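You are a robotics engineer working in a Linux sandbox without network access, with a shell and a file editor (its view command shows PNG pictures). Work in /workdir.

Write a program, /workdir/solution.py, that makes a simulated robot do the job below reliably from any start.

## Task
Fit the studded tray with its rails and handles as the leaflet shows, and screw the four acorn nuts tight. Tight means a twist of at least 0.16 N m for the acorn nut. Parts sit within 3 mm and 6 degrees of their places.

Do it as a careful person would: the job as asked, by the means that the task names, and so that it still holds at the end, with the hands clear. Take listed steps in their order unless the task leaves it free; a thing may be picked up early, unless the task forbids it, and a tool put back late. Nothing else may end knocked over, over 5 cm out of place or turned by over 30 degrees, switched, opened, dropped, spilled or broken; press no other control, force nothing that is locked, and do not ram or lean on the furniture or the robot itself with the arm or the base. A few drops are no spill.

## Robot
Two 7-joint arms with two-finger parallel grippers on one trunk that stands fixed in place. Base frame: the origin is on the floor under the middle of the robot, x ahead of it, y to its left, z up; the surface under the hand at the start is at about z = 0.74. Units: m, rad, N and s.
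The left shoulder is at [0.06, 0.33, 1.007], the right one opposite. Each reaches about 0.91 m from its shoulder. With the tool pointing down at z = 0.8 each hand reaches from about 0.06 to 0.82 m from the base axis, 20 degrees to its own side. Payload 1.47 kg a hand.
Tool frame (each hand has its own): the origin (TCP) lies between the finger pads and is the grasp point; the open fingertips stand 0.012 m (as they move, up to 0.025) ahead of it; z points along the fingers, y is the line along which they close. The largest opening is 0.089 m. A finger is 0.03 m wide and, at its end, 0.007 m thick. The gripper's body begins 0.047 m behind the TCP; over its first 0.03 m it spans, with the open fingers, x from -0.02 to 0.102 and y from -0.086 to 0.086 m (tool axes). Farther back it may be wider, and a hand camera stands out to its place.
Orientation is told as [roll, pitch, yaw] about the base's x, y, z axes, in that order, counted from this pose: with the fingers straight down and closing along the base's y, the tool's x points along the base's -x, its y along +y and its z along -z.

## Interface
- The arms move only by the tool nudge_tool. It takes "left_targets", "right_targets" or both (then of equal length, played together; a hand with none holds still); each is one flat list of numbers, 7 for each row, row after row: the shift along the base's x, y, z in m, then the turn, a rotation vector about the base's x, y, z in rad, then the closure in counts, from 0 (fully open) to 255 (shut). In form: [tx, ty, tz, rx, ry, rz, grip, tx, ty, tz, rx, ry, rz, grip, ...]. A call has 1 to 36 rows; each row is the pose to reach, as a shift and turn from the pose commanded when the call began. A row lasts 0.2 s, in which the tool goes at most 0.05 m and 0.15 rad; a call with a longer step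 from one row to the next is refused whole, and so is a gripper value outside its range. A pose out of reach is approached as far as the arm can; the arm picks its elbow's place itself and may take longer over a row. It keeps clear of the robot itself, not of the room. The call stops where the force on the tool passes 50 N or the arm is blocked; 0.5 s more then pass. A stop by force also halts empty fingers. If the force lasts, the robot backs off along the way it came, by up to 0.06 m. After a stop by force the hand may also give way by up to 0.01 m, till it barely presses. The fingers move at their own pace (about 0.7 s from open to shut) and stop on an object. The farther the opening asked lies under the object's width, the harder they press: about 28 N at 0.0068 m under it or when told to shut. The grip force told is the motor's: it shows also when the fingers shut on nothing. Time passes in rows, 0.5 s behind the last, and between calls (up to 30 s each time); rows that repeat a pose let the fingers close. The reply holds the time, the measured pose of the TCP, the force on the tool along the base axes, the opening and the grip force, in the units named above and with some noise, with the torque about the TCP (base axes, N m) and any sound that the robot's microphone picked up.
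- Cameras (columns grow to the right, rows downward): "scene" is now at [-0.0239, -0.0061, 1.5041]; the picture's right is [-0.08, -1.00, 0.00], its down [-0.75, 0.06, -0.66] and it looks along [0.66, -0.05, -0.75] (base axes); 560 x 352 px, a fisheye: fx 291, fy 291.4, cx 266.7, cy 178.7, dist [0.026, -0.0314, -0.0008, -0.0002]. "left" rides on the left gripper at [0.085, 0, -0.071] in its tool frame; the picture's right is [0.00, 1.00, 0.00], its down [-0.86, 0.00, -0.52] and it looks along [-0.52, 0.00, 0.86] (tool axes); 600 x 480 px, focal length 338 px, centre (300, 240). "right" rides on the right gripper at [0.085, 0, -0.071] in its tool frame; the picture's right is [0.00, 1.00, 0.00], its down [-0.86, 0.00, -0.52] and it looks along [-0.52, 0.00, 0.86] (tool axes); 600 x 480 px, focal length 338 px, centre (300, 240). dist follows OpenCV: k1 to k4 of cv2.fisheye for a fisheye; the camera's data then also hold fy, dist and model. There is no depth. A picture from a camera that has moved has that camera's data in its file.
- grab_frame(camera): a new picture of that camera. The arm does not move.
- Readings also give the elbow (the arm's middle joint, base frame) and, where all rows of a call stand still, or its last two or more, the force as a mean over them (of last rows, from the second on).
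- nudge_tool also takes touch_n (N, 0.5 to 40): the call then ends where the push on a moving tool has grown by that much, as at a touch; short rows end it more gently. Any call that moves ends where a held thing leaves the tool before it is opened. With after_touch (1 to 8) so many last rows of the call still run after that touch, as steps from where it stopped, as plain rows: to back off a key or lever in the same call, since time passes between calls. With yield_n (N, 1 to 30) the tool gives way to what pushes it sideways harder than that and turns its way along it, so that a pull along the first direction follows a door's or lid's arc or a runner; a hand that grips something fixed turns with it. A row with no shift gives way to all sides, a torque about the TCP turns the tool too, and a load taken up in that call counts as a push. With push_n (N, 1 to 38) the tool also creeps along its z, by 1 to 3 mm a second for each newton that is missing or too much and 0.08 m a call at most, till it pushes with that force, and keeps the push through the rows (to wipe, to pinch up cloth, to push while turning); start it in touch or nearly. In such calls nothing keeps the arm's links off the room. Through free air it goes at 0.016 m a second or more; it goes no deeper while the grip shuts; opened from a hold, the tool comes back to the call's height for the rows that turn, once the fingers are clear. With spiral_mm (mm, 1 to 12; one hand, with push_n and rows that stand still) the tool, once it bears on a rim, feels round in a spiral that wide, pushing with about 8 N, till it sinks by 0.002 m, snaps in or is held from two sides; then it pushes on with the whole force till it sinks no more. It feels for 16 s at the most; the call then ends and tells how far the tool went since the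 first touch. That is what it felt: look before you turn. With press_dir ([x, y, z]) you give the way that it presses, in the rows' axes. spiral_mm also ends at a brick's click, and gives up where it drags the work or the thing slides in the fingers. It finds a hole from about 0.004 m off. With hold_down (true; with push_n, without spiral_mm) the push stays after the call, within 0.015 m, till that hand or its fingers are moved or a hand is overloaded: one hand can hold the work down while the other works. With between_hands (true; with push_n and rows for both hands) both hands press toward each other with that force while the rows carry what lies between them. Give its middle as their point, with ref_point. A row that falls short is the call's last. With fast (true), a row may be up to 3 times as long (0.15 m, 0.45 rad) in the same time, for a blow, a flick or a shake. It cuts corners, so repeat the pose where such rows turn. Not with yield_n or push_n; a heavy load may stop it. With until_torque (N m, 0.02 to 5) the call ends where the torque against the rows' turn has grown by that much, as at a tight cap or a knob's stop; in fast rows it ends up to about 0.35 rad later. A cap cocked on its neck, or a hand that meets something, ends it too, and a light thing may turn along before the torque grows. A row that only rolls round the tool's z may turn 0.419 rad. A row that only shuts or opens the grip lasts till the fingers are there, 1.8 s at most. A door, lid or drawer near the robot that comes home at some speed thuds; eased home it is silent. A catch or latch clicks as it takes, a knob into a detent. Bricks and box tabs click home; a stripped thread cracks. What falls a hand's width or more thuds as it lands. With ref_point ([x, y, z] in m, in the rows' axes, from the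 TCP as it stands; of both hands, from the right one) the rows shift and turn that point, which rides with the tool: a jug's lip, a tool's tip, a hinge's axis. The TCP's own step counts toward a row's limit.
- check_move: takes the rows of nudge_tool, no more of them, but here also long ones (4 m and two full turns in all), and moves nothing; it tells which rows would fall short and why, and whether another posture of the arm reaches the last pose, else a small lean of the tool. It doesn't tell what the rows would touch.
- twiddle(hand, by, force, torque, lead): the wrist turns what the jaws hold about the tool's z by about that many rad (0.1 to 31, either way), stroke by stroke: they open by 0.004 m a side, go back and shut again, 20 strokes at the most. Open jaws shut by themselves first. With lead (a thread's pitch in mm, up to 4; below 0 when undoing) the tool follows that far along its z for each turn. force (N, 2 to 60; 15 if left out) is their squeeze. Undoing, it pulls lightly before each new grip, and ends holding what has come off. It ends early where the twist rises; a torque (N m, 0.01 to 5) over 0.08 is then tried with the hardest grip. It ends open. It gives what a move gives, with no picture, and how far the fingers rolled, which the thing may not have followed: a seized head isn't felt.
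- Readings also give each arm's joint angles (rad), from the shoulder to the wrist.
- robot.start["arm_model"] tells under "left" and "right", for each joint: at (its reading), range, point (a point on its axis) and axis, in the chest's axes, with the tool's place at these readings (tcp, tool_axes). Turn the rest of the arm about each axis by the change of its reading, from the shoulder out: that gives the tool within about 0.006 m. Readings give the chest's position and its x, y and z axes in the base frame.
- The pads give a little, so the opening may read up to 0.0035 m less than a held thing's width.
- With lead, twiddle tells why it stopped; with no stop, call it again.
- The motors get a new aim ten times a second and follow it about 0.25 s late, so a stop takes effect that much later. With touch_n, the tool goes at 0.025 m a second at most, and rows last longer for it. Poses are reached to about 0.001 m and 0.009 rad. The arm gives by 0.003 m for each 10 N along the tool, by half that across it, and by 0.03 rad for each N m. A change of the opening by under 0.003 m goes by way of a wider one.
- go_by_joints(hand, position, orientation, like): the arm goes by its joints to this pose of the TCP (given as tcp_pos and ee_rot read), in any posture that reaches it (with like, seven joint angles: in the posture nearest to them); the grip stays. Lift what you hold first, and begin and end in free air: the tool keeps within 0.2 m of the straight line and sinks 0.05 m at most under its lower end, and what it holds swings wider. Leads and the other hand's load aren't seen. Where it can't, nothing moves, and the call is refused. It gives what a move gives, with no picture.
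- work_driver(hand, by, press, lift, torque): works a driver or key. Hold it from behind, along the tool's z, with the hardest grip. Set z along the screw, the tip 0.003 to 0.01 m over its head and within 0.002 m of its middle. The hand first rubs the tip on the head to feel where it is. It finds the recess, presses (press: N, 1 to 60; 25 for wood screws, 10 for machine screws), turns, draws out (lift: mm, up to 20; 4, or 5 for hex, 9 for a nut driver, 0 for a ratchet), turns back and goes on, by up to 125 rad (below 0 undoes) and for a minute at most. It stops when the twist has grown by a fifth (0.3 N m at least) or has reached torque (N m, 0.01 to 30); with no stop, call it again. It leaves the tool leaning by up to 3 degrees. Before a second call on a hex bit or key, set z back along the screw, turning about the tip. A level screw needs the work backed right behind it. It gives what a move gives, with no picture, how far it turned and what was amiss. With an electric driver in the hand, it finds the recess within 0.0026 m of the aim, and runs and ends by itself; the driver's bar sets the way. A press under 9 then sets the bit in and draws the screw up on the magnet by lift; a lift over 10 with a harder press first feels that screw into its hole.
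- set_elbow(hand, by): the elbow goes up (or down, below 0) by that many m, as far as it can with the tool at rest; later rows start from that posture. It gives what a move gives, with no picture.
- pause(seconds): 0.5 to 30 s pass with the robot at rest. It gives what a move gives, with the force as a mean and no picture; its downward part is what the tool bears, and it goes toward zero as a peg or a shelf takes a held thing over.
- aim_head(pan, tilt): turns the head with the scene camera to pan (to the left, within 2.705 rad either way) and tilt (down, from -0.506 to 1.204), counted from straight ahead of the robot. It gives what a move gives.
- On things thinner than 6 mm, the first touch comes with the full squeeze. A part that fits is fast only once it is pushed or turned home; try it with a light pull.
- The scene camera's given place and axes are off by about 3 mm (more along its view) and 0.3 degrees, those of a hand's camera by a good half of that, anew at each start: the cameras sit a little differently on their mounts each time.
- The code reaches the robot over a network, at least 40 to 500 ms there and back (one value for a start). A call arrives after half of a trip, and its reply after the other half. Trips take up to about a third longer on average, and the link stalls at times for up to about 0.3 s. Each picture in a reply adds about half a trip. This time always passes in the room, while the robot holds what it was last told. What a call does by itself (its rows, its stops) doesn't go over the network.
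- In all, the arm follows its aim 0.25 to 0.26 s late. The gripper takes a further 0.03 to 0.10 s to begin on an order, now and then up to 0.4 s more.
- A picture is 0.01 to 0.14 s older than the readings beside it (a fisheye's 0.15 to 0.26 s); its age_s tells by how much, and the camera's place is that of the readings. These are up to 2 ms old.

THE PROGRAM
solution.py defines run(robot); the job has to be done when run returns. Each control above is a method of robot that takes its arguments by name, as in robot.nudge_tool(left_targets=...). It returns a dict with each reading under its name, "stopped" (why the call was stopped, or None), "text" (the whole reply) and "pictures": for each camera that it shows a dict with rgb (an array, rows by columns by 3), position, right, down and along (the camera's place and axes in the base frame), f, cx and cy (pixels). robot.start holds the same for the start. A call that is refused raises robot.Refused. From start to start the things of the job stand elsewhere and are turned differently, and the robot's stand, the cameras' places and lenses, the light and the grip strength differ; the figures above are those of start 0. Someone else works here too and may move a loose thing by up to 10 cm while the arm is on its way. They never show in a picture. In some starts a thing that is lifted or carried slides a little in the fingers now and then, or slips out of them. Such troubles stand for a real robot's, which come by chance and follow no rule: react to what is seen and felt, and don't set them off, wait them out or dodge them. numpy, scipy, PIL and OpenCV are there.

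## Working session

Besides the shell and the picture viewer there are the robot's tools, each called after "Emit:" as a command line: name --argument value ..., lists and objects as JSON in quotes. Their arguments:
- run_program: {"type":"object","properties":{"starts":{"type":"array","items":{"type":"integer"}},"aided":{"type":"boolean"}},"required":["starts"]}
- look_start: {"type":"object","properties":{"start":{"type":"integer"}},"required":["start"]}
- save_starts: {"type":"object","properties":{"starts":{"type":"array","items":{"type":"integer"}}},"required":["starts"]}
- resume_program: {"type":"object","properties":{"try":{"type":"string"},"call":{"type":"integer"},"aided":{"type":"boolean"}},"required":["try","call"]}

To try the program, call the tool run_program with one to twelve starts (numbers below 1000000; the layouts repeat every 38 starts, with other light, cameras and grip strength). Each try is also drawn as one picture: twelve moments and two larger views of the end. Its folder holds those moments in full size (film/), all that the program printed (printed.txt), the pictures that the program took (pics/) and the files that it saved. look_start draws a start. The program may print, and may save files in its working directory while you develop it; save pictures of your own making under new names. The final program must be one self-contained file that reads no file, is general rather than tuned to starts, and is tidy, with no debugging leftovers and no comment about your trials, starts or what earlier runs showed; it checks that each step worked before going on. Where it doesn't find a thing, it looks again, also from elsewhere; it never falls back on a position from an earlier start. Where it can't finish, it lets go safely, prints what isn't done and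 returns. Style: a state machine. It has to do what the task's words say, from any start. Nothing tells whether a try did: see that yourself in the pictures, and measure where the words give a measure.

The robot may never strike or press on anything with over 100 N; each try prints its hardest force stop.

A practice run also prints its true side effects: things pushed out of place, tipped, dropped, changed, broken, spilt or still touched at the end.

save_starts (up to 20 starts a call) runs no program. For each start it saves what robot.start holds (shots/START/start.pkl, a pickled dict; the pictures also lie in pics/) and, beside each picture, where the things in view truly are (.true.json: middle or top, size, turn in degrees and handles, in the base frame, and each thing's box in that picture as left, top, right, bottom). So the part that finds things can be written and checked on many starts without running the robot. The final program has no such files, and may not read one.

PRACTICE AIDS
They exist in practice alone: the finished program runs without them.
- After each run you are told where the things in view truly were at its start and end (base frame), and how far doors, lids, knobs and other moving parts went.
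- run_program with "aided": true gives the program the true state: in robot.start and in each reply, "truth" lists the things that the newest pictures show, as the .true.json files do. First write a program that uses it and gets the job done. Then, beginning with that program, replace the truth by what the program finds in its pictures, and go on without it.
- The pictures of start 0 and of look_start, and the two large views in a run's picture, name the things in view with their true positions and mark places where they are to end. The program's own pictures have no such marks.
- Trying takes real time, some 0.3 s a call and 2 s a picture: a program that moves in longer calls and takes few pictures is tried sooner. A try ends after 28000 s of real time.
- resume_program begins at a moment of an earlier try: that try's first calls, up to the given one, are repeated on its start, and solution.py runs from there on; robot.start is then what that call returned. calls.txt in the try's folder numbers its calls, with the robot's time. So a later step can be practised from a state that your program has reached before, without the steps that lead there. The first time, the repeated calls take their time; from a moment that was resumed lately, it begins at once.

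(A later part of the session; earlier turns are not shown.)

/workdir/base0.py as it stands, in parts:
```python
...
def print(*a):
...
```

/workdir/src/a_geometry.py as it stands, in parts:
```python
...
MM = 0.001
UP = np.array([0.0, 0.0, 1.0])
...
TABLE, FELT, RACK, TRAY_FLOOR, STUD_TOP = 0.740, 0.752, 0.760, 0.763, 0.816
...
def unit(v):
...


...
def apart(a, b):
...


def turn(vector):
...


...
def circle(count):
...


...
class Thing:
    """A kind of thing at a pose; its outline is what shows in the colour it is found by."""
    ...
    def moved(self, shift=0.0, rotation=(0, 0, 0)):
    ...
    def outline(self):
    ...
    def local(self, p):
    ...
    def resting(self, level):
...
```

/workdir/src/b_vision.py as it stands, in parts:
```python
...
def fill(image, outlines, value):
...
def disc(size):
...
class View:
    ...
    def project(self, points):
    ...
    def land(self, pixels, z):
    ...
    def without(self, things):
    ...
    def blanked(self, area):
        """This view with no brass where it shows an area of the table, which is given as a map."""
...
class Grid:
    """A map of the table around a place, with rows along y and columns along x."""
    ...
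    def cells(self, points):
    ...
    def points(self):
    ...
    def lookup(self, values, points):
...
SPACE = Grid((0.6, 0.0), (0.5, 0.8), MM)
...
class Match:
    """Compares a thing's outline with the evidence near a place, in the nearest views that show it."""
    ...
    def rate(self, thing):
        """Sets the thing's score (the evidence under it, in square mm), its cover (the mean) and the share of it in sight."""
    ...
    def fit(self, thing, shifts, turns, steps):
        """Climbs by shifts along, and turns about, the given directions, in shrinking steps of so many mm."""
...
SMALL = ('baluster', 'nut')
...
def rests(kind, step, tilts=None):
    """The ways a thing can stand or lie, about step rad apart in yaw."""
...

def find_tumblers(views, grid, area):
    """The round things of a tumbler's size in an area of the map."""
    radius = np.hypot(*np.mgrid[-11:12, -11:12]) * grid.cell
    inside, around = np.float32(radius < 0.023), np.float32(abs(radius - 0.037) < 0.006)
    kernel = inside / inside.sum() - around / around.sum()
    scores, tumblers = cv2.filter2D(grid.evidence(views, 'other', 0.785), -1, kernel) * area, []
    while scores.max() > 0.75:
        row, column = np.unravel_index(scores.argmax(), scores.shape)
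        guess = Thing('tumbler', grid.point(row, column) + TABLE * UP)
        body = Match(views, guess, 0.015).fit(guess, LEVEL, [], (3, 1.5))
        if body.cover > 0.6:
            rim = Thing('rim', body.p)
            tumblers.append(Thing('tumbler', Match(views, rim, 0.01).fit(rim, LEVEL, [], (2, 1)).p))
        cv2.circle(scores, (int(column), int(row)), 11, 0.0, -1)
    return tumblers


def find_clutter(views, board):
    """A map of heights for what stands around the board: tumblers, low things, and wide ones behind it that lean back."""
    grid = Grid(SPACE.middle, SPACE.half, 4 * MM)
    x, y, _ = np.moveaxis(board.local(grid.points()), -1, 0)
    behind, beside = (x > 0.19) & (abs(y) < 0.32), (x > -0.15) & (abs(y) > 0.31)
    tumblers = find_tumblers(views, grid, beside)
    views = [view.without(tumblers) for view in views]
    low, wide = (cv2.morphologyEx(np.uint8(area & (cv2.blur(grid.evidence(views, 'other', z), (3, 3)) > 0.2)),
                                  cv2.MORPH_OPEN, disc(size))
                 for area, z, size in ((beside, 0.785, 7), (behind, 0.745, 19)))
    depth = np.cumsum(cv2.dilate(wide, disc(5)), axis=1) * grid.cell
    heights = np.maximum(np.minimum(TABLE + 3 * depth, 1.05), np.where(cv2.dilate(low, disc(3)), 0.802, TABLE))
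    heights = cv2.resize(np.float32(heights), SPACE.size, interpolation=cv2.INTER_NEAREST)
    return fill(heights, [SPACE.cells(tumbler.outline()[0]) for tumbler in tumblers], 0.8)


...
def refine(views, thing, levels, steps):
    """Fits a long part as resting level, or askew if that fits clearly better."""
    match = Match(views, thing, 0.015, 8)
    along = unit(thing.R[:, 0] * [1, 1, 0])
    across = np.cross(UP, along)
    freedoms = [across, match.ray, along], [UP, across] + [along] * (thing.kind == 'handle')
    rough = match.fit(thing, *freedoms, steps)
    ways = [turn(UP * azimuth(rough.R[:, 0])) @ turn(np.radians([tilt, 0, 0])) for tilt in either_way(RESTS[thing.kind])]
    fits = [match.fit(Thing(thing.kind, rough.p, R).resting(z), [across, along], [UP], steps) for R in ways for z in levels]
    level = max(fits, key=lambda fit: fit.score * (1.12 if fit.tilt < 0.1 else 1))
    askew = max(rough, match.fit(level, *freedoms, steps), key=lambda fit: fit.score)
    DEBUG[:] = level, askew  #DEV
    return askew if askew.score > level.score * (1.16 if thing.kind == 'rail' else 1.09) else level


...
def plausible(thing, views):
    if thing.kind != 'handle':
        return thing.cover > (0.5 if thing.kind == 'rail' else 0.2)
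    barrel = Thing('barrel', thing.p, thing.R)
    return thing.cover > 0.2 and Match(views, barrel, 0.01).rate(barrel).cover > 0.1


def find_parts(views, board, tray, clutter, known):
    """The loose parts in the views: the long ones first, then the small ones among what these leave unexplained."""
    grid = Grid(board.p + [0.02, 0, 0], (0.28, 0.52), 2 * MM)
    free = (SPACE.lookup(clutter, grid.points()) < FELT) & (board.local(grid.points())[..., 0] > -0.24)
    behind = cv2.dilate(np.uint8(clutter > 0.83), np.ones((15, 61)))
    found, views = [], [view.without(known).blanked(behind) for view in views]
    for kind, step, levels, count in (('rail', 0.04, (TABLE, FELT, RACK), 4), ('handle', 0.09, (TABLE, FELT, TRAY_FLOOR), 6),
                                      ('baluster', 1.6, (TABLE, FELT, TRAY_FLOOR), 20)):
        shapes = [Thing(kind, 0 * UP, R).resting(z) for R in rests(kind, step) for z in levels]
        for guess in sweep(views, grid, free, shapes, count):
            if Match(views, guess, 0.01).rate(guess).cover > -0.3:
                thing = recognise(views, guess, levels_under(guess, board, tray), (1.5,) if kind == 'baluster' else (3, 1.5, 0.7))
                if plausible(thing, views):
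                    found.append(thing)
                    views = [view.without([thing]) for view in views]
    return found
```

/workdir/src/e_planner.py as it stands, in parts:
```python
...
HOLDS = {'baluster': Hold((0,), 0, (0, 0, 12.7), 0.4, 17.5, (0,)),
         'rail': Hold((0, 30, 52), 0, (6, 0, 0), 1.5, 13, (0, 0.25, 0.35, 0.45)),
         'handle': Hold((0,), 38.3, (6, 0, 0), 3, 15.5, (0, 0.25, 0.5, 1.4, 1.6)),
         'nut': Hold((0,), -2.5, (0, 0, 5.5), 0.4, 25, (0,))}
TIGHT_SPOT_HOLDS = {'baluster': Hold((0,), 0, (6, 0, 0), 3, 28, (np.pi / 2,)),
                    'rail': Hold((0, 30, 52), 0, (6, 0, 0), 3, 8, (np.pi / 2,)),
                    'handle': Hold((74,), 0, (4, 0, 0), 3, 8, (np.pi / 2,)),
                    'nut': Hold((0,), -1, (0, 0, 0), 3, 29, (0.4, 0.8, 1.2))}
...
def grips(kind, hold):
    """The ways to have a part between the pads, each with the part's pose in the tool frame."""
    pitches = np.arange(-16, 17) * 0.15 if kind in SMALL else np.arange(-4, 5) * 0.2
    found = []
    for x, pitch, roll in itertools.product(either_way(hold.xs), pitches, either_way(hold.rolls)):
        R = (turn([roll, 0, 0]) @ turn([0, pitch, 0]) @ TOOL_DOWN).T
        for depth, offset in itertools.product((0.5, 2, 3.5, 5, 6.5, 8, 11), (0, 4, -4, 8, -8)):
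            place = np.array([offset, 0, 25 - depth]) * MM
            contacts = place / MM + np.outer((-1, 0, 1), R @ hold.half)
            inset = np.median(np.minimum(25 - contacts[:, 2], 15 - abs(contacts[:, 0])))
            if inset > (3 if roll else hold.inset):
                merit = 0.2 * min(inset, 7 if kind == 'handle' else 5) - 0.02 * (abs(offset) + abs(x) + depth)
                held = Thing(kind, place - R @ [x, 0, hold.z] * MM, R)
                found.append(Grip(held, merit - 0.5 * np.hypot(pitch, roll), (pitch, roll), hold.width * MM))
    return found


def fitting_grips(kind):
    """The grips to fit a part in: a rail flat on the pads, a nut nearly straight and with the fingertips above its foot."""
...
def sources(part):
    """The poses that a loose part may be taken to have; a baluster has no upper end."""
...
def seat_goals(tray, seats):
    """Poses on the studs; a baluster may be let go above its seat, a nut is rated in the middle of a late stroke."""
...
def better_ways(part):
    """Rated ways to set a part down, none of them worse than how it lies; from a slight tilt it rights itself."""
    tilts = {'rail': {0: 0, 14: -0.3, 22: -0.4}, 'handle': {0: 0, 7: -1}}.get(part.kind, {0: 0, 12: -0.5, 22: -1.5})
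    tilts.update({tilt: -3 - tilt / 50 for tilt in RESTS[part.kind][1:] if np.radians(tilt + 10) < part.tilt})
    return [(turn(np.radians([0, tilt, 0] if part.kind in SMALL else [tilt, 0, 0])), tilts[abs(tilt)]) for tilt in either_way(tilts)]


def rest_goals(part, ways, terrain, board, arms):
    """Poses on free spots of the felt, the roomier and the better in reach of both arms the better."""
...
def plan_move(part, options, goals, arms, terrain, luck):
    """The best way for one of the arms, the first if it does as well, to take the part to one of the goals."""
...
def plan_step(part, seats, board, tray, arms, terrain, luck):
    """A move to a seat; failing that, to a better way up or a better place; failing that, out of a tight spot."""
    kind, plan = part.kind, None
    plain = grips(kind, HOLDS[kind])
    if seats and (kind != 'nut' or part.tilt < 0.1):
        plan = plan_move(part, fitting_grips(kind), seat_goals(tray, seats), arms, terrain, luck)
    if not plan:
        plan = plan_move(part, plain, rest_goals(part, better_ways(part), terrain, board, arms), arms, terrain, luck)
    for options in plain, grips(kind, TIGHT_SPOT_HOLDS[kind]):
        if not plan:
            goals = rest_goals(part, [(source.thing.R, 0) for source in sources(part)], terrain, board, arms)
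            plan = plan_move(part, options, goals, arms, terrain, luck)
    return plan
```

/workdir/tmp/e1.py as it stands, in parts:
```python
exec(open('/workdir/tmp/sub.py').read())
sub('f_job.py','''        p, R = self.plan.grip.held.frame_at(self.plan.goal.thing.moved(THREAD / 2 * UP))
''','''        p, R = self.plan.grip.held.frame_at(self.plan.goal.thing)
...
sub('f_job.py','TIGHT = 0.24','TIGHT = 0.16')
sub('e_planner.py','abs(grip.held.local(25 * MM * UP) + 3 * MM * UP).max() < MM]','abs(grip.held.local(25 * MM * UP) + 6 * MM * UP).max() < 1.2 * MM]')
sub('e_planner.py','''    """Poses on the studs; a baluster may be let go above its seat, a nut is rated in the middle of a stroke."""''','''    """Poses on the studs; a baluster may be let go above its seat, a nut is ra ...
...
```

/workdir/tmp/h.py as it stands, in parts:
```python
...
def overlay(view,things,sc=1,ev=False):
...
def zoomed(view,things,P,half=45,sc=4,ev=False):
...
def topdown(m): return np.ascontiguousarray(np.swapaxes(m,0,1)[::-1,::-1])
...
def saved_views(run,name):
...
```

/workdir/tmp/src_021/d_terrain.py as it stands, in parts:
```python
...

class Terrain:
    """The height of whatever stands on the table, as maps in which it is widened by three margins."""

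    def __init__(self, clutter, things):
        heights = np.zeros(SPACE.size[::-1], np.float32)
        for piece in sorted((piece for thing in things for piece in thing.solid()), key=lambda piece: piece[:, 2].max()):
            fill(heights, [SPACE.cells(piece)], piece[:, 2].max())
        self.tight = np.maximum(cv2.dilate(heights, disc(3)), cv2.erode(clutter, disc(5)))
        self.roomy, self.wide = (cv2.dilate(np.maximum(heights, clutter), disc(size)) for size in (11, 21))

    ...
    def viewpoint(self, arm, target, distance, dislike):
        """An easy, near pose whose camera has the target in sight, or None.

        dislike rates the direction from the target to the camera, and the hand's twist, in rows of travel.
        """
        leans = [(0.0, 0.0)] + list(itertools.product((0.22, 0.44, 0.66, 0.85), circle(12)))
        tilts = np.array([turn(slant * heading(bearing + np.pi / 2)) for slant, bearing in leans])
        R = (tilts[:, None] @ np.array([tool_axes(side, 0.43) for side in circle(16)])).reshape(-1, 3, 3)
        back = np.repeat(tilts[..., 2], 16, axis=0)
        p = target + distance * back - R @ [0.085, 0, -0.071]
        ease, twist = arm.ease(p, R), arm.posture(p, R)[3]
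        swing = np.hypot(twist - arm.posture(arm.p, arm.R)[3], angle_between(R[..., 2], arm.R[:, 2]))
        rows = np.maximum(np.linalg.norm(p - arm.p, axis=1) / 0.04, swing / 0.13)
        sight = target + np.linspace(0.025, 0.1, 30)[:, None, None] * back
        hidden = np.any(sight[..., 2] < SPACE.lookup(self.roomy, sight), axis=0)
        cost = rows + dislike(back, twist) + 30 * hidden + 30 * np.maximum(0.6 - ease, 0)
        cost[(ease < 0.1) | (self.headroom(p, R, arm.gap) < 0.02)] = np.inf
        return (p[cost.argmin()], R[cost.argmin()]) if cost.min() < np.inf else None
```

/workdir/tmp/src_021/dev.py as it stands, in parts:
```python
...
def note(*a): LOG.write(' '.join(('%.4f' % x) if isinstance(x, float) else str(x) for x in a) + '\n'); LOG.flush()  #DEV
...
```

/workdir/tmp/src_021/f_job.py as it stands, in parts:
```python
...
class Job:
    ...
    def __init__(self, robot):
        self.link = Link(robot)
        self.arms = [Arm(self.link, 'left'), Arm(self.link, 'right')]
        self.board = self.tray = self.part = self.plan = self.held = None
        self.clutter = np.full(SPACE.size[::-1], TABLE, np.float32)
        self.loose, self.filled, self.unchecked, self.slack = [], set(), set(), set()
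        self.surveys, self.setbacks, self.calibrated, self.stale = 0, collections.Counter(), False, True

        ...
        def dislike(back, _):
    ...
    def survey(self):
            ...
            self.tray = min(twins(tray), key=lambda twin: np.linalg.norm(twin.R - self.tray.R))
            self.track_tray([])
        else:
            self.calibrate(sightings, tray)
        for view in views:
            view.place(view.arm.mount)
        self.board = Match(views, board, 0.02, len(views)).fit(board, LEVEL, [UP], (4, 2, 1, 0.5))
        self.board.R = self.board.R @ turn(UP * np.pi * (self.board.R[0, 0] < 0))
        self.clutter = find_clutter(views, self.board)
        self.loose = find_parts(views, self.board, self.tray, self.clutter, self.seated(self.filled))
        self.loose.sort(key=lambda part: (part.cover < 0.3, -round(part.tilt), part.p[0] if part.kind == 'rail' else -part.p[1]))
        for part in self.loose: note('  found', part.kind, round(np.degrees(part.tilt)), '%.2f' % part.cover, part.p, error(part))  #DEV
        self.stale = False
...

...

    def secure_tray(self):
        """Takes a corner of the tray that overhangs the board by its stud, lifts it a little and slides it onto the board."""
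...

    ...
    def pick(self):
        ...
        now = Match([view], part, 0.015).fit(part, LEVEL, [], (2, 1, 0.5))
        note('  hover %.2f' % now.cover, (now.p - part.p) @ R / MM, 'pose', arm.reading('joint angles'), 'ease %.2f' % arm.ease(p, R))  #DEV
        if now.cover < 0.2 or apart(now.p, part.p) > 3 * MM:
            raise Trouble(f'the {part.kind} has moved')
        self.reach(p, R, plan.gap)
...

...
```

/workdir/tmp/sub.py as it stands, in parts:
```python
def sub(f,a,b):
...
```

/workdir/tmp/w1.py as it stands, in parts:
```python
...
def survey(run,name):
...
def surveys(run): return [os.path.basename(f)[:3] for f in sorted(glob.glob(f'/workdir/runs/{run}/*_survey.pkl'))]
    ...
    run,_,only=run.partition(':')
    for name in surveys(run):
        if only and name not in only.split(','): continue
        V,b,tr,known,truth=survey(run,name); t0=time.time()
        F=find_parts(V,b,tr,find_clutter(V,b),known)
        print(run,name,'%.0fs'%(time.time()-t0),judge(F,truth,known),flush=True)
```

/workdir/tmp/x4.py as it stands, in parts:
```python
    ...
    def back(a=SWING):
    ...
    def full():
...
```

```bash
cd /workdir && cat > tmp/e2.py <<'EOF'
exec(open('/workdir/tmp/sub.py').read())
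sub('b_vision.py', "    DEBUG[:] = level, askew  #DEV\n", "")
sub('b_vision.py', "(1.16 if thing.kind == 'rail' else 1.09)", "(1.06 if thing.kind == 'rail' else 1.09)")
sub('b_vision.py', """    if thing.kind != 'handle':
        return thing.cover > (0.5 if thing.kind == 'rail' else 0.2)
    barrel = Thing('barrel', thing.p, thing.R)
    return thing.cover > 0.2 and Match(views, barrel, 0.01).rate(barrel).cover > 0.1
""", """    if thing.in_sight < 0.5 or thing.cover < (0.42 if thing.kind == 'rail' else 0.2):
        return False
    barrel = Thing('barrel', thing.p, thing.R)
    return thing.kind != 'handle' or Match(views, barrel, 0.01).rate(barrel).cover > 0.1
""")
sub('b_vision.py', "[view.without(known).blanked(behind) for view in views]", "[view.without(known + [Thing('lip', tray.p, tray.R)]).blanked(behind) for view in views]")
sub('b_vision.py', """        shapes = [Thing(kind, 0 * UP, R).resting(z) for R in rests(kind, step) for z in levels]
""", """        shapes = [Thing(kind, 0 * UP, R).resting(z) for R in rests(kind, step, [0] * (kind == 'rail')) for z in levels]
""")
# planner
sub('e_planner.py', "np.arange(-16, 17) * 0.15 if kind in SMALL", "np.arange(-20, 21) * 0.15 if kind in SMALL")
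sub('e_planner.py', "merit - 0.5 * np.hypot(pitch, roll), (pitch, roll)", "merit - 0.5 * np.hypot(np.sin(pitch) if roll else pitch, roll), (pitch, roll)")
sub('e_planner.py', """    tilts = {'rail': {0: 0, 14: -0.3, 22: -0.4}, 'handle': {0: 0, 7: -1}}""", """    tilts = {'rail': {0: 0, 14: -0.3, 22: -0.4, 45: -2}, 'handle': {0: 0, 7: -1}}""")
sub('e_planner.py', """    kind, plan = part.kind, None
    plain = grips(kind, HOLDS[kind])
    if seats and (kind != 'nut' or part.tilt < 0.1):
        plan = plan_move(part, fitting_grips(kind), seat_goals(tray, seats), arms, terrain, luck)
    if not plan:
        plan = plan_move(part, plain, rest_goals(part, better_ways(part), terrain, board, arms), arms, terrain, luck)
    for options in plain, grips(kind, TIGHT_SPOT_HOLDS[kind]):
        if not plan:
            goals = rest_goals(part, [(source.thing.R, 0) for source in sources(part)], terrain, board, arms)
            plan = plan_move(part, options, goals, arms, terrain, luck)
    return plan
""", """    kind, plan = part.kind, None
    if seats and (kind != 'nut' or part.tilt < 0.1):
        plan = plan_move(part, fitting_grips(kind), seat_goals(tray, seats), arms, terrain, luck)
    same_ways = [(source.thing.R, 0) for source in sources(part)]
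    for holds, ways in itertools.product((HOLDS, TIGHT_SPOT_HOLDS), (better_ways(part), same_ways)):
        if not plan:
            plan = plan_move(part, grips(kind, holds[kind]), rest_goals(part, ways, terrain, board, arms), arms, terrain, luck)
    return plan
""")
# hover
sub('d_terrain.py', """class Terrain:
""", """def hidden(heights, target, directions):
    \"\"\"Whether a map of heights hides the target from the given directions.\"\"\"
    sight = target + np.multiply.outer(np.linspace(0.025, 0.1, 30), directions)
    return np.any(sight[..., 2] < SPACE.lookup(heights, sight), axis=0)


class Terrain:
""")
sub('d_terrain.py', """        sight = target + np.linspace(0.025, 0.1, 30)[:, None, None] * back
        hidden = np.any(sight[..., 2] < SPACE.lookup(self.roomy, sight), axis=0)
        cost = rows + dislike(back, twist) + 30 * hidden + 30""", """        cost = rows + dislike(back, twist) + 30 * hidden(self.roomy, target, back) + 30""")
sub('f_job.py', """        if now.cover < 0.2 or apart(now.p, part.p) > 3 * MM:
""", """        in_sight = now.in_sight > 0.3 and not hidden(cv2.dilate(self.clutter, disc(21)), part.p, unit(view.position - part.p))
        if in_sight and (now.cover < 0.2 or apart(now.p, part.p) > (3 if part.kind in SMALL else 4.5) * MM):
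""")
sub('f_job.py', "note('  hover %.2f' % now.cover,", "note('  hover %.2f %.2f' % (now.cover, now.in_sight),")
EOF
python tmp/e2.py; cat tmp/t8.py; export OMP_NUM_THREADS=1; (python tmp/w1.py 021_start74:001,017,018,061,062,065,071 021_start52 > tmp/a.txt 2>&1 &) ; python tmp/w1.py 021_start50:001,039,063,065,074 021_start58:001,027,029,033,038,039 > tmp/b.txt 2>&1; sleep 45; cat tmp/a.txt tmp/b.txt | cut -c1-330
```

```text
exec(open('/workdir/tmp/h.py').read())
L=FakeLink(); arms=[Arm(L,'left'),Arm(L,'right')]
def real_world(st):
    import os
    f=f'/workdir/tmp/world{st}.pkl'
    if not os.path.exists(f):
        D,S,b,tr=quick(st); H=find_clutter(S,b); P=find_parts(S,b,tr,H,[])
        pickle.dump(([(t.kind,t.p,t.R) for t in [b,tr]+P],np.float16(H-TABLE)),open(f,'wb'))
    T,H=pk(f); T=[Thing(*t) for t in T]; return T[0],T[1],T[2:],np.float32(H)+np.float32(TABLE)
for i in eval(sys.argv[1]):
    b,tr,parts,H=(real_world if len(sys.argv)>2 else true_world)(i); done=[]; out=[]; t0=time.time()
    for kind in ('baluster','rail','handle','nut'):
        todo=sorted([p for p in parts if p.kind==kind],key=lambda p:(-round(p.tilt),p.p[0] if kind=='rail' else 0))
        for part in todo:
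            parts.remove(part); s='%s%d'%(kind[0],np.degrees(part.tilt))
            for step in range(5):
                ter=Terrain(H,[b,tr]+parts+[SEATS[k].carried(tr.p,tr.R) for k in done])
                seats=[k for k,x in enumerate(SEATS) if x.kind==kind and k not in done]
                pl=plan_step(part,seats,b,tr,arms,ter,0.01)
                if pl is None: s+=' FAIL'; done.append(seats[0]); break
                roll=pl.grip.lean[1]
                s+=':%s'%pl.arm.name[0]+('p%.2f'%pl.grip.lean[0] if abs(pl.grip.lean[0])>0.01 else '')+('r%.1f'%roll if abs(roll)>0.01 else '')+('!' if pl.gap<pl.grip.width+0.007 else '')+('T' if abs(pl.grip.width-HOLDS[kind].width*MM)>1e-4 else '')
                if pl.goal.seat is not None:
                    done.append(pl.goal.seat); s+='^'*int(pl.goal.merit<0); break
                t=pl.goal.thing; s+='>%d'%round(np.degrees(t.tilt))
                if t.tilt>0.5:
                    a=t.R[:,2]; part=t if kind not in SMALL else Thing(kind,t.p,turn(UP*azimuth(a))@turn([0,t.tilt,0]))
                else: part=Thing(kind,t.p,np.eye(3) if kind in SMALL else turn(UP*azimuth(t.R[:,0]))).resting(FELT)
            else: s+=' LOOP'; done.append(seats[0])
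            if len(s)>4 and not(kind=='baluster' and part.tilt<0.1 and '>' not in s and '!' not in s): out.append(s)
    print(i,'%.0fs'%(time.time()-t0),'  '.join(out),flush=True)
021_start74 001 27s n=12 min sight 0.82 WRONG nut t0 c0.73 for acorn nut t135
021_start74 017 27s n=9 min sight 0.89 
021_start74 018 25s n=10 min sight 0.77 EXTRA rail c0.69 s1.00 (0.733 0.002) | WRONG nut t90 c0.69 for acorn nut t135 | EXTRA baluster c0.59 s0.63 (0.733 -0.132) | EXTRA baluster c0.33 s1.00 (0.862 0.025) | MISSED brass baluster [0.739, 0.124, 0.766] t0 | MISSED side rail [0.733, -0.02, 0.764] t0
021_start74 061 11s n=1 min sight 1.00 
021_start74 062 10s n=1 min sight 1.00 
021_start74 065 13s n=1 min sight 1.00 WRONG nut t90 c0.80 for acorn nut t135
021_start74 071 13s n=1 min sight 1.00 
021_start52 001 26s n=12 min sight 0.79 
021_start52 002 24s n=15 min sight 0.76 EXTRA baluster c0.57 s1.00 (0.918 -0.222) | EXTRA baluster c0.44 s1.00 (0.920 -0.260) | EXTRA nut c0.78 s0.95 (0.926 -0.291)
021_start52 009 25s n=14 min sight 0.78 EXTRA baluster c0.66 s1.00 (0.919 -0.230) | EXTRA baluster c0.77 s1.00 (0.923 -0.284) | EXTRA baluster c0.47 s0.52 (0.920 -0.249)
021_start52 012 20s n=11 min sight 0.78 
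021_start50 001 26s n=12 min sight 0.80 
021_start50 039 13s n=3 min sight 0.84 MISSED acorn nut [0.764, -0.223, 0.753] t90
021_start50 063 11s n=0 min sight 1.00 MISSED acorn nut [0.764, -0.223, 0.753] t90
021_start50 065 12s n=2 min sight 1.00 EXTRA baluster c0.31 s1.00 (0.793 -0.270) | WRONG nut t134 c0.52 for acorn nut t90
021_start50 074 11s n=1 min sight 1.00 
021_start58 001 29s n=12 min sight 0.80 
021_start58 027 21s n=8 min sight 0.94 EXTRA baluster c0.55 s1.00 (0.908 0.200)
021_start58 029 16s n=10 min sight 0.77 EXTRA baluster c0.52 s1.00 (0.908 0.200) | EXTRA baluster c0.48 s1.00 (0.980 0.217) | EXTRA baluster c0.22 s0.98 (0.922 0.210)
021_start58 033 18s n=7 min sight 0.86 
021_start58 038 15s n=7 min sight 0.83 
021_start58 039 20s n=7 min sight 0.87 
```

```bash
cd /workdir && cat > tmp/w4.py <<'EOF'
exec(open('/workdir/tmp/w1.py').read().split("if __name__")[0])
ims=[]
for run,name,P in (('021_start52','001',(0.92,-0.26)),('021_start52','002',(0.92,-0.26)),('021_start58','029',(0.908,0.2)),('021_start50','039',(0.764,-0.223))):
    V,b,tr,known,truth=survey(run,name); H=find_clutter(V,b)
    g=Grid((0.8,0.0),(0.3,0.55),2*MM)
    tot=0;w=0
    for v in V:
        pixels=np.float32([[150,100],[450,100],[450,300],[150,300]]); warp=cv2.getPerspectiveTransform(pixels,np.float32(g.cells(v.land(pixels,0.75))))
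        tot=tot+cv2.warpPerspective(np.float32(v.picture['rgb'])*v.seen[...,None],warp,g.size); w=w+cv2.warpPerspective(v.seen,warp,g.size)
    im=np.uint8(tot/(w[...,None]+0.01)); h=SPACE.lookup(H,g.points())
    for lv,c in((0.745,(255,0,0)),(0.83,(0,0,255))):
        cs,_=cv2.findContours(np.uint8(h>lv),cv2.RETR_LIST,cv2.CHAIN_APPROX_NONE); cv2.drawContours(im,cs,-1,c,1)
    cv2.circle(im,tuple(np.int32(g.cells(np.array(P))).tolist()),14,(255,0,255),1)
    ims.append(topdown(im))
cv2.imwrite('/workdir/tmp/a.png',np.vstack([np.hstack(ims[:2]),np.hstack(ims[2:])])[...,::-1])
EOF
python tmp/w4.py
```

```text
(no output)
```

View /workdir/tmp/a.png

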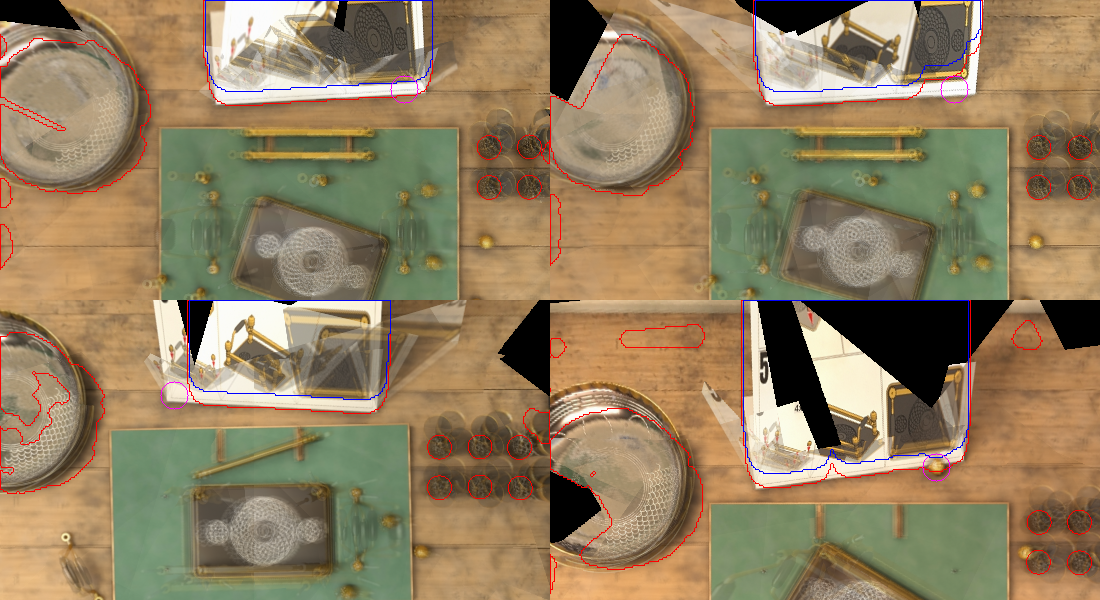

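```bash
cd /workdir && cat > tmp/e2.py <<'EOF'
exec(open('/workdir/tmp/sub.py').read())
sub('b_vision.py', '''def find_tumblers(views, grid, area):
    """The round things of a tumbler's size in an area of the map."""
    radius =''', '''def surroundings(board):
    """A coarse map of the table, with the areas behind the board and beside it."""
    grid = Grid(SPACE.middle, SPACE.half, 4 * MM)
    x, y, _ = np.moveaxis(board.local(grid.points()), -1, 0)
    return grid, (x > 0.19) & (abs(y) < 0.32), (x > -0.15) & (abs(y) > 0.31)


def find_tumblers(views, board):
    """The round things of a tumbler's size beside the board."""
    grid, _, beside = surroundings(board)
    radius =''')
sub('b_vision.py', "-1, kernel) * area, []", "-1, kernel) * beside, []")
sub('b_vision.py', '''def find_clutter(views, board):
    """A map of heights for what stands around the board: tumblers, low things, and wide ones behind it that lean back."""
    grid = Grid(SPACE.middle, SPACE.half, 4 * MM)
    x, y, _ = np.moveaxis(board.local(grid.points()), -1, 0)
    behind, beside = (x > 0.19) & (abs(y) < 0.32), (x > -0.15) & (abs(y) > 0.31)
    tumblers = find_tumblers(views, grid, beside)
    views = [view.without(tumblers) for view in views]
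''', '''def find_fixtures(views, board):
    """A map of heights for the large things around the board: low ones beside it, and ones behind it that lean back."""
    grid, behind, beside = surroundings(board)
''')
sub('b_vision.py', '''    heights = cv2.resize(np.float32(heights), SPACE.size, interpolation=cv2.INTER_NEAREST)
    return fill(heights, [SPACE.cells(tumbler.outline()[0]) for tumbler in tumblers], 0.8)
''', '''    return cv2.resize(np.float32(heights), SPACE.size, interpolation=cv2.INTER_NEAREST)
''')
sub('f_job.py', "        self.clutter = find_clutter(views, self.board)\n", "        self.map_clutter(views)\n")
sub('f_job.py', '''    def secure_tray(self):''', '''    def map_clutter(self, views):
        """Maps what stands around the board: the large things once, before a part can have rolled against them."""
        seen = find_tumblers(views, self.board)
        self.tumblers = seen + [old for old in self.tumblers if all(apart(old.p, new.p) > 0.03 for new in seen)]
        if self.fixtures is None:
            self.fixtures = find_fixtures([view.without(seen) for view in views], self.board)
        self.clutter = fill(self.fixtures.copy(), [SPACE.cells(tumbler.outline()[0]) for tumbler in self.tumblers], 0.8)

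    def secure_tray(self):''')
sub('f_job.py', """        self.board = self.tray = self.part = self.plan = self.held = None
        self.clutter = np.full(SPACE.size[::-1], TABLE, np.float32)
""", """        self.board = self.tray = self.fixtures = self.part = self.plan = self.held = None
        self.tumblers, self.clutter = [], np.full(SPACE.size[::-1], TABLE, np.float32)
""")
sub('b_vision.py', "    match = Match(views, thing, 0.015, 8)\n", "    match = Match(views, thing, 0.03, 8)\n")
sub('b_vision.py', "    rough = match.fit(thing, *freedoms, steps)\n", """    rough = match.fit(thing, *freedoms, steps[:1])
    rough = max((match.rate(rough.moved(shift * along)) for shift in np.arange(-6, 7) * 5 * MM), key=lambda fit: fit.score)
    rough = match.fit(rough, *freedoms, steps)
""")
EOF
python tmp/e2.py; cat >> tmp/h.py <<'EOF'
def find_clutter(V,b,first=None):
    T=find_tumblers(V,b); F=find_fixtures([v.without(T) for v in V],b) if first is None else first
    find_clutter.fixtures=F
    return fill(F.copy(),[SPACE.cells(t.outline()[0]) for t in T],0.8)
EOF
python - <<'EOF'
s=open('/workdir/tmp/w1.py').read()
s=s.replace("    for name in surveys(run):\n","    V,b,*_=survey(run,surveys(run)[0]); find_clutter(V,b); FX=find_clutter.fixtures\n    for name in surveys(run):\n").replace("find_clutter(V,b),known)","find_clutter(V,b,FX),known)")
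open('/workdir/tmp/w1.py','w').write(s)
EOF
grep -n "min(high - low)" src/b_vision.py; export OMP_NUM_THREADS=1; (python tmp/w1.py 021_start74:001,017,018 021_start52 021_start46 021_start44 > tmp/a.txt 2>&1 &) ; python tmp/w1.py 021_start50:039,063,064,065 021_start58:027,029,033,038,039 021_start48 > tmp/b.txt 2>&1; sleep 60; cat tmp/a.txt tmp/b.txt | cut -c1-330
```

```text
135:            if len(self.patches) < count and min(high - low) > slack / pixel and view.seen[area].mean() > 0.15:
021_start74 001 44s n=12 min sight 0.82 WRONG nut t0 c0.73 for acorn nut t135
021_start74 017 42s n=9 min sight 0.89 
021_start74 018 41s n=9 min sight 0.77 EXTRA rail c0.68 s1.00 (0.733 0.002) | WRONG nut t90 c0.69 for acorn nut t135 | EXTRA baluster c0.59 s0.63 (0.733 -0.132) | MISSED brass baluster [0.739, 0.124, 0.766] t0 | MISSED side rail [0.733, -0.02, 0.764] t0
021_start52 001 42s n=12 min sight 0.79 
021_start52 002 44s n=12 min sight 0.76 
021_start52 009 37s n=11 min sight 0.78 
021_start52 012 36s n=11 min sight 0.78 
021_start52 033 23s n=8 min sight 0.96 EXTRA baluster c0.23 s1.00 (0.938 -0.308)
021_start52 034 24s n=7 min sight 0.81 

021_start52 036 45s n=8 min sight 0.81 EXTRA baluster c0.35 s1.00 (0.921 -0.284)
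021_start52 037 39s n=7 min sight 0.92 
021_start52 038 42s n=8 min sight 0.96 EXTRA baluster c0.41 s1.00 (0.921 -0.279)
021_start52 039 39s n=7 min sight 0.98 
021_start52 040 41s n=7 min sight 0.95 
021_start52 041 41s n=8 min sight 0.86 EXTRA baluster c0.62 s1.00 (0.923 -0.276)
021_start52 042 29s n=7 min sight 0.82 
021_start52 043 23s n=7 min sight 0.93 
021_start52 044 26s n=7 min sight 0.93 
021_start50 039 25s n=3 min sight 0.84 MISSED acorn nut [0.764, -0.223, 0.753] t90
021_start50 063 16s n=0 min sight 1.00 MISSED acorn nut [0.764, -0.223, 0.753] t90
021_start50 064 14s n=0 min sight 1.00 MISSED acorn nut [0.764, -0.223, 0.753] t90
021_start50 065 16s n=0 min sight 1.00 MISSED acorn nut [0.764, -0.223, 0.753] t90
021_start58 027 32s n=7 min sight 0.94 
021_start58 029 24s n=7 min sight 0.77 
021_start58 033 33s n=7 min sight 0.86 
021_start58 038 33s n=7 min sight 0.83 
021_start58 039 33s n=7 min sight 0.87 
021_start48 001 37s n=12 min sight 0.82 
021_start48 017 28s n=9 min sight 0.85 
```

```bash
cd /workdir; pgrep -af "tmp/w1" ; tail -4 tmp/a.txt | cut -c1-200; cat > tmp/w4.py <<'EOF'
exec(open('/workdir/tmp/w1.py').read().split("if __name__")[0])
V,b,tr,known,truth=survey('021_start50','001'); H=find_clutter(V,b)
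V,b,tr,known,truth=survey('021_start50','063'); P=np.array([0.764,-0.223,0.753])
print('clutter along x', np.round(SPACE.lookup(H,P+np.outer(np.arange(-20,50,5)*MM,[1,0,0])),3), b.p)
behind = cv2.dilate(np.uint8(H > 0.83), np.ones((15, 61)))
vs=sorted(V,key=lambda v:np.linalg.norm(v.position-P))[:5]
r1=np.hstack([zoomed(v,[],P,30,3) for v in vs]); r2=np.hstack([zoomed(v.blanked(behind),[],P,30,3,True) for v in vs])
V,b,tr,known,truth=survey('021_start74','018'); g=Thing('rail',[0.733,-0.02,0.764],turn(UP*np.pi/2)); m=Match(V,g,0.03,8)
print([int(m.rate(g.moved([0,d*MM,0])).score) for d in range(-10,35,5)])
P=np.array([0.733,0.11,0.764]); vs=sorted(V,key=lambda v:np.linalg.norm(v.position-P))[:5]
r3=np.hstack([zoomed(v,[g],P,30,3) for v in vs])
cv2.imwrite('/workdir/tmp/a.png',np.vstack([r1,r2,r3])[...,::-1])
EOF
OMP_NUM_THREADS=1 python tmp/w4.py
```

```text
021_start52 043 23s n=7 min sight 0.93 
021_start52 044 26s n=7 min sight 0.93 
021_start52 045 21s n=8 min sight 0.98 EXTRA baluster c0.36 s0.96 (0.917 -0.203)
021_start52 046 22s n=10 min sight 0.90 EXTRA handle c0.50 s0.87 (0.909 -0.224) | EXTRA baluster c0.46 s0.90 (0.919 -0.233) | EXTRA baluster c0.73 s1.00 (0.970 -0.159)
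clutter along x [0.74  0.74  0.74  0.74  0.752 0.764 0.776 0.788 0.812 0.824 0.836 0.848 0.872 0.884] [ 0.5135 -0.0695  0.752 ]Traceback (most recent call last):
  File "/workdir/tmp/w4.py", line 7, in <module>
    r1=np.hstack([zoomed(v,[],P,30,3) for v in vs]); r2=np.hstack([zoomed(v.blanked(behind),[],P,30,3,True) for v in vs])
    return _nx.concatenate(arrs, 1, dtype=dtype, casting=casting)
           ~~~~~~~~~~~~~~~^^^^^^^^^^^^^^^^^^^^^^^^^^^^^^^^^^^^^^^
ValueError: all the input array dimensions except for the concatenation axis must match exactly, but along dimension 0, the array at index 0 has size 1768 and the array at index 1 has size 135
```

View /workdir/tmp/a.png

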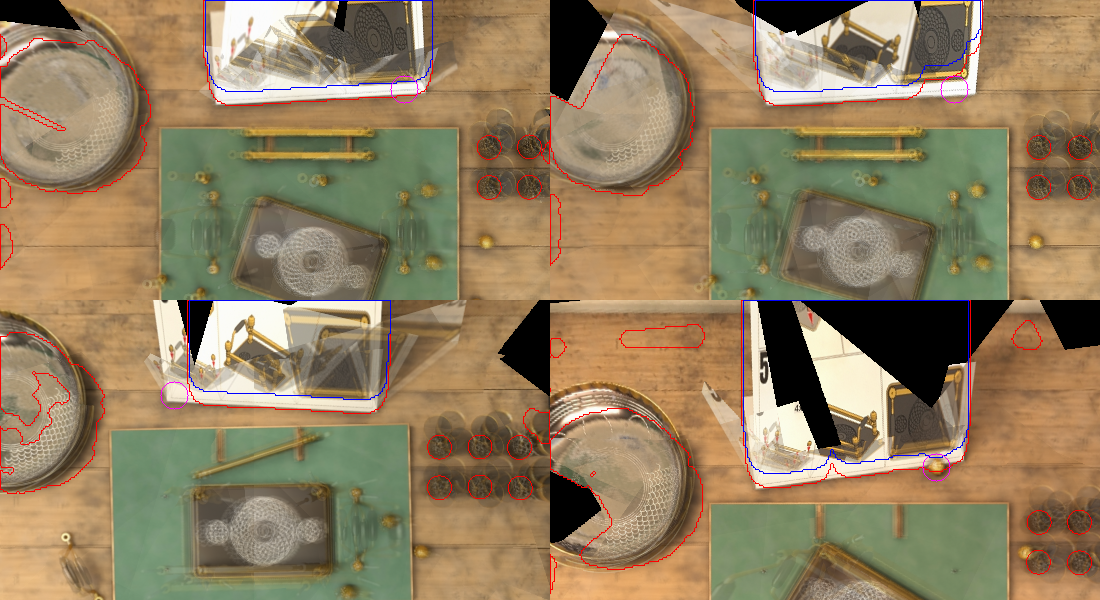

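```bash
cd /workdir && kill 6954; sed -i 's/vs=sorted(V,key=lambda v:np.linalg.norm(v.position-P))\[:5\]/vs=sorted([v for v in V if np.all(abs(v.project(P)-v.centre)<[290,230])],key=lambda v:np.linalg.norm(v.position-P)); vs=(vs*5)[:5]/g' tmp/w4.py && OMP_NUM_THREADS=1 python tmp/w4.py
```

```text
clutter along x [0.74  0.74  0.74  0.74  0.752 0.764 0.776 0.788 0.812 0.824 0.836 0.848 0.872 0.884] [ 0.5135 -0.0695  0.752 ]
[13164, 14746, 16272, 15172, 14434, 14406, 14447, 14188, 13666]bash: kill: (6954) - No such process
```

View /workdir/tmp/a.png

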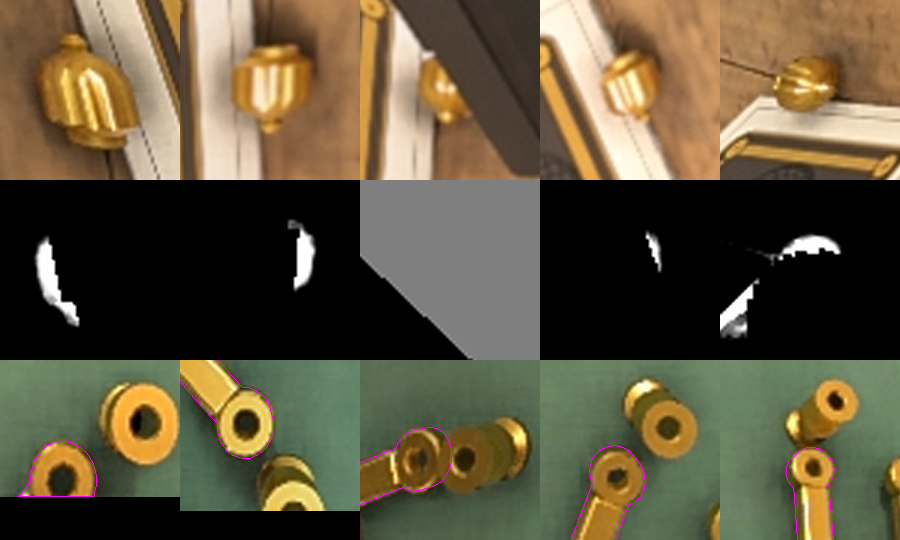

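```bash
cd /workdir && grep -A6 -E "kept 06[5-9]" runs/021_start50/log.txt | grep -E "seen|plan|gripped|set down|!!!!" | cut -c1-170; grep -h -i leaflet -A12 shots/12/pics/*scene*.true.json 2>/dev/null | head -30; cat > tmp/w4.py <<'EOF'
exec(open('/workdir/tmp/w1.py').read().split("if __name__")[0])
V,b,tr,known,truth=survey('021_start50','001'); H=find_clutter(V,b)
print([t for t in truth if 'leaf' in t['name'] or 'stand' in t['name']])
D,W=saved_views('021_start50','066'); P=np.array([0.78,-0.2,0.75]); ims=[]
for v in W:
    im=overlay(v,[],2)
    for x,c in((0.76,(255,0,0)),(0.77,(0,255,0)),(0.78,(0,0,255)),(0.79,(255,0,255))):
        a,e=[tuple(np.int32((v.project(np.array([x,y,0.74]))+.5)*2).tolist()) for y in(-0.2,-0.17)]; cv2.line(im,a,e,c,1)
    u,w=np.int32(v.project(P)*2); im=cv2.copyMakeBorder(im,300,300,300,300,0); ims.append(im[w+100:w+500,u+100:u+500][::-1,::-1]); print(v.position-P)
cv2.imwrite('/workdir/tmp/a.png',np.hstack(ims)[...,::-1])
print(np.round(SPACE.lookup(H,np.array([0.76,-0.185,0])+np.outer(np.arange(-10,40,5)*MM,[1,0,0])),3))
EOF
OMP_NUM_THREADS=1 python tmp/w4.py
```

```text
  plan right 3.24 gap 0.0330 lean [1.5 0. ] held [-1.5063  0.     21.3232] seat None [0.438  0.179  0.7682] 12
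!!!! pick something is in the way of the fingers
  seen nut 90 0.81 [ 0.7627 -0.223   0.752 ] err -1.3 0.0 -1.0 tilt 90 moved 0.2 3
  plan right 3.17 gap 0.0330 lean [1.5 0. ] held [-1.5063  0.     21.3232] seat None [0.438  0.179  0.7682] 12
!!!! pick something is in the way of the fingers
  seen nut 90 0.82 [ 0.7627 -0.2231  0.752 ] err -1.3 -0.1 -1.0 tilt 90 moved 0.1 3
[]
[-0.0179 -0.1466  0.1614]
[-0.0778  0.0785  0.1611]
[ 0.0194 -0.0062  0.1957]
[0.74  0.74  0.752 0.764 0.776 0.788 0.812 0.824 0.836 0.848]
```

View /workdir/tmp/a.png

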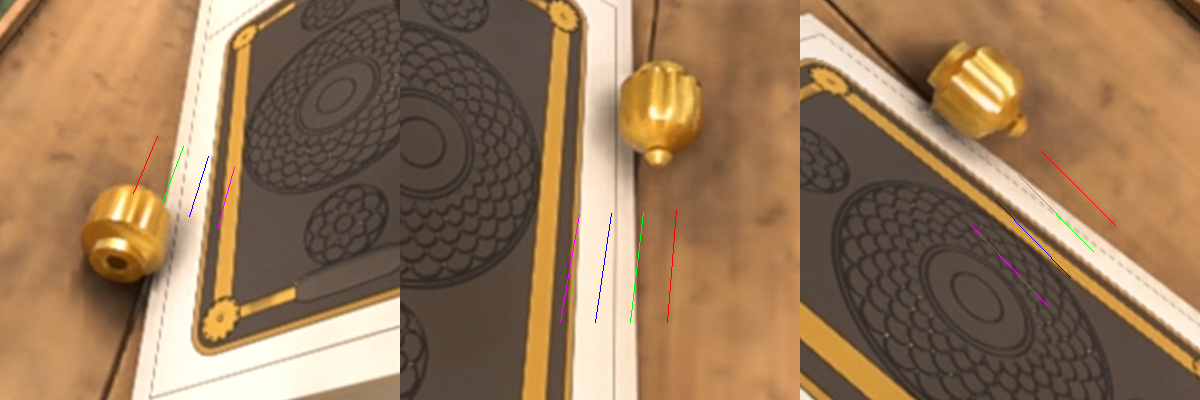

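```bash
cd /workdir && cat > tmp/e2.py <<'EOF'
exec(open('/workdir/tmp/sub.py').read())
sub('b_vision.py', "    depth = np.cumsum(cv2.dilate(wide, disc(5)), axis=1) * grid.cell\n", "    depth = np.maximum(np.cumsum(cv2.dilate(wide, np.ones((5, 1))), axis=1) - 0.5, 0) * grid.cell\n")
sub('b_vision.py', "np.ones((15, 61))", "np.ones((81, 47))")
sub('b_vision.py', """    rough = match.fit(thing, *freedoms, steps[:1])
    rough = max((match.rate(rough.moved(shift * along)) for shift in np.arange(-6, 7) * 5 * MM), key=lambda fit: fit.score)
    rough = match.fit(rough, *freedoms, steps)
""", """    rough = match.fit(thing, *freedoms, steps)
""")
sub('b_vision.py', """[across, along], [UP], steps) for R in ways for z in levels]
    level = max(fits, key=lambda fit: fit.score * (1.12 if fit.tilt < 0.1 else 1))
""", """[across, along], [UP], steps[:2]) for R in ways for z in levels]
    level = max(fits, key=lambda fit: fit.score * (1.12 if fit.tilt < 0.1 else 1))
    level = match.fit(match.fit(level, [along], [], (24, 18, 12, 6)), [across, along], [UP], steps)
""")
sub('d_terrain.py', "cv2.erode(clutter, disc(5))", "cv2.erode(clutter, disc(ERODE[0]))")
EOF
python tmp/e2.py; echo "ERODE=[5]" >> tmp/h.py; cat > tmp/w4.py <<'EOF'
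exec(open('/workdir/tmp/w1.py').read().split("if __name__")[0])
V,b,tr,known,truth=survey('021_start50','001'); H=find_clutter(V,b)
print(np.round(SPACE.lookup(H,np.array([0.76,-0.185,0])+np.outer(np.arange(0,24,2)*MM,[1,0,0])),3))
V,b,tr,known,truth=survey('021_start52','001'); H=find_clutter(V,b); ims=[]
for run,name,P in (('021_start52','001',(0.92,-0.26)),('021_start52','046',(0.97,-0.159))):
    V,b,tr,known,truth=survey(run,name); print(b.p)
    g=Grid((0.9,0.0),(0.2,0.4),1.5*MM); tot=0;w=0
    for v in V:
        pixels=np.float32([[150,100],[450,100],[450,300],[150,300]]); warp=cv2.getPerspectiveTransform(pixels,np.float32(g.cells(v.land(pixels,0.74))))
        tot=tot+cv2.warpPerspective(np.float32(v.picture['rgb'])*v.seen[...,None],warp,g.size); w=w+cv2.warpPerspective(v.seen,warp,g.size)
    im=np.uint8(tot/(w[...,None]+0.01)); h=SPACE.lookup(H,g.points())
    for lv,c in((0.745,(255,0,0)),(0.83,(0,0,255))):
        cs,_=cv2.findContours(np.uint8(h>lv),cv2.RETR_LIST,cv2.CHAIN_APPROX_NONE); cv2.drawContours(im,cs,-1,c,1)
    cv2.circle(im,tuple(np.int32(g.cells(np.array(P))).tolist()),14,(255,0,255),1)
    ims.append(topdown(im))
cv2.imwrite('/workdir/tmp/a.png',np.hstack(ims)[...,::-1])
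EOF
export OMP_NUM_THREADS=1; (python tmp/w1.py 021_start74:018 021_start50:039,063,064,065 > tmp/b.txt 2>&1 &); python tmp/w4.py; sleep 100; cut -c1-250 tmp/b.txt
```

```text
[0.74  0.74  0.74  0.74  0.746 0.746 0.758 0.758 0.77  0.77  0.782 0.782]
[ 0.6645 -0.0695  0.752 ]
[ 0.6645 -0.0695  0.752 ]
021_start74 018 19s n=9 min sight 0.77 EXTRA rail c0.68 s1.00 (0.733 0.004) | WRONG nut t90 c0.69 for acorn nut t135 | EXTRA baluster c0.60 s0.66 (0.733 -0.132) | MISSED brass baluster [0.739, 0.124, 0.766] t0 | MISSED side rail [0.733, -0.02, 0.764]
021_start50 039 12s n=4 min sight 0.79 WRONG baluster t90 c0.27 for acorn nut t90
021_start50 063 8s n=1 min sight 1.00 WRONG baluster t90 c0.38 for acorn nut t90
021_start50 064 7s n=1 min sight 1.00 
021_start50 065 8s n=1 min sight 1.00 WRONG baluster t90 c0.21 for acorn nut t90
```

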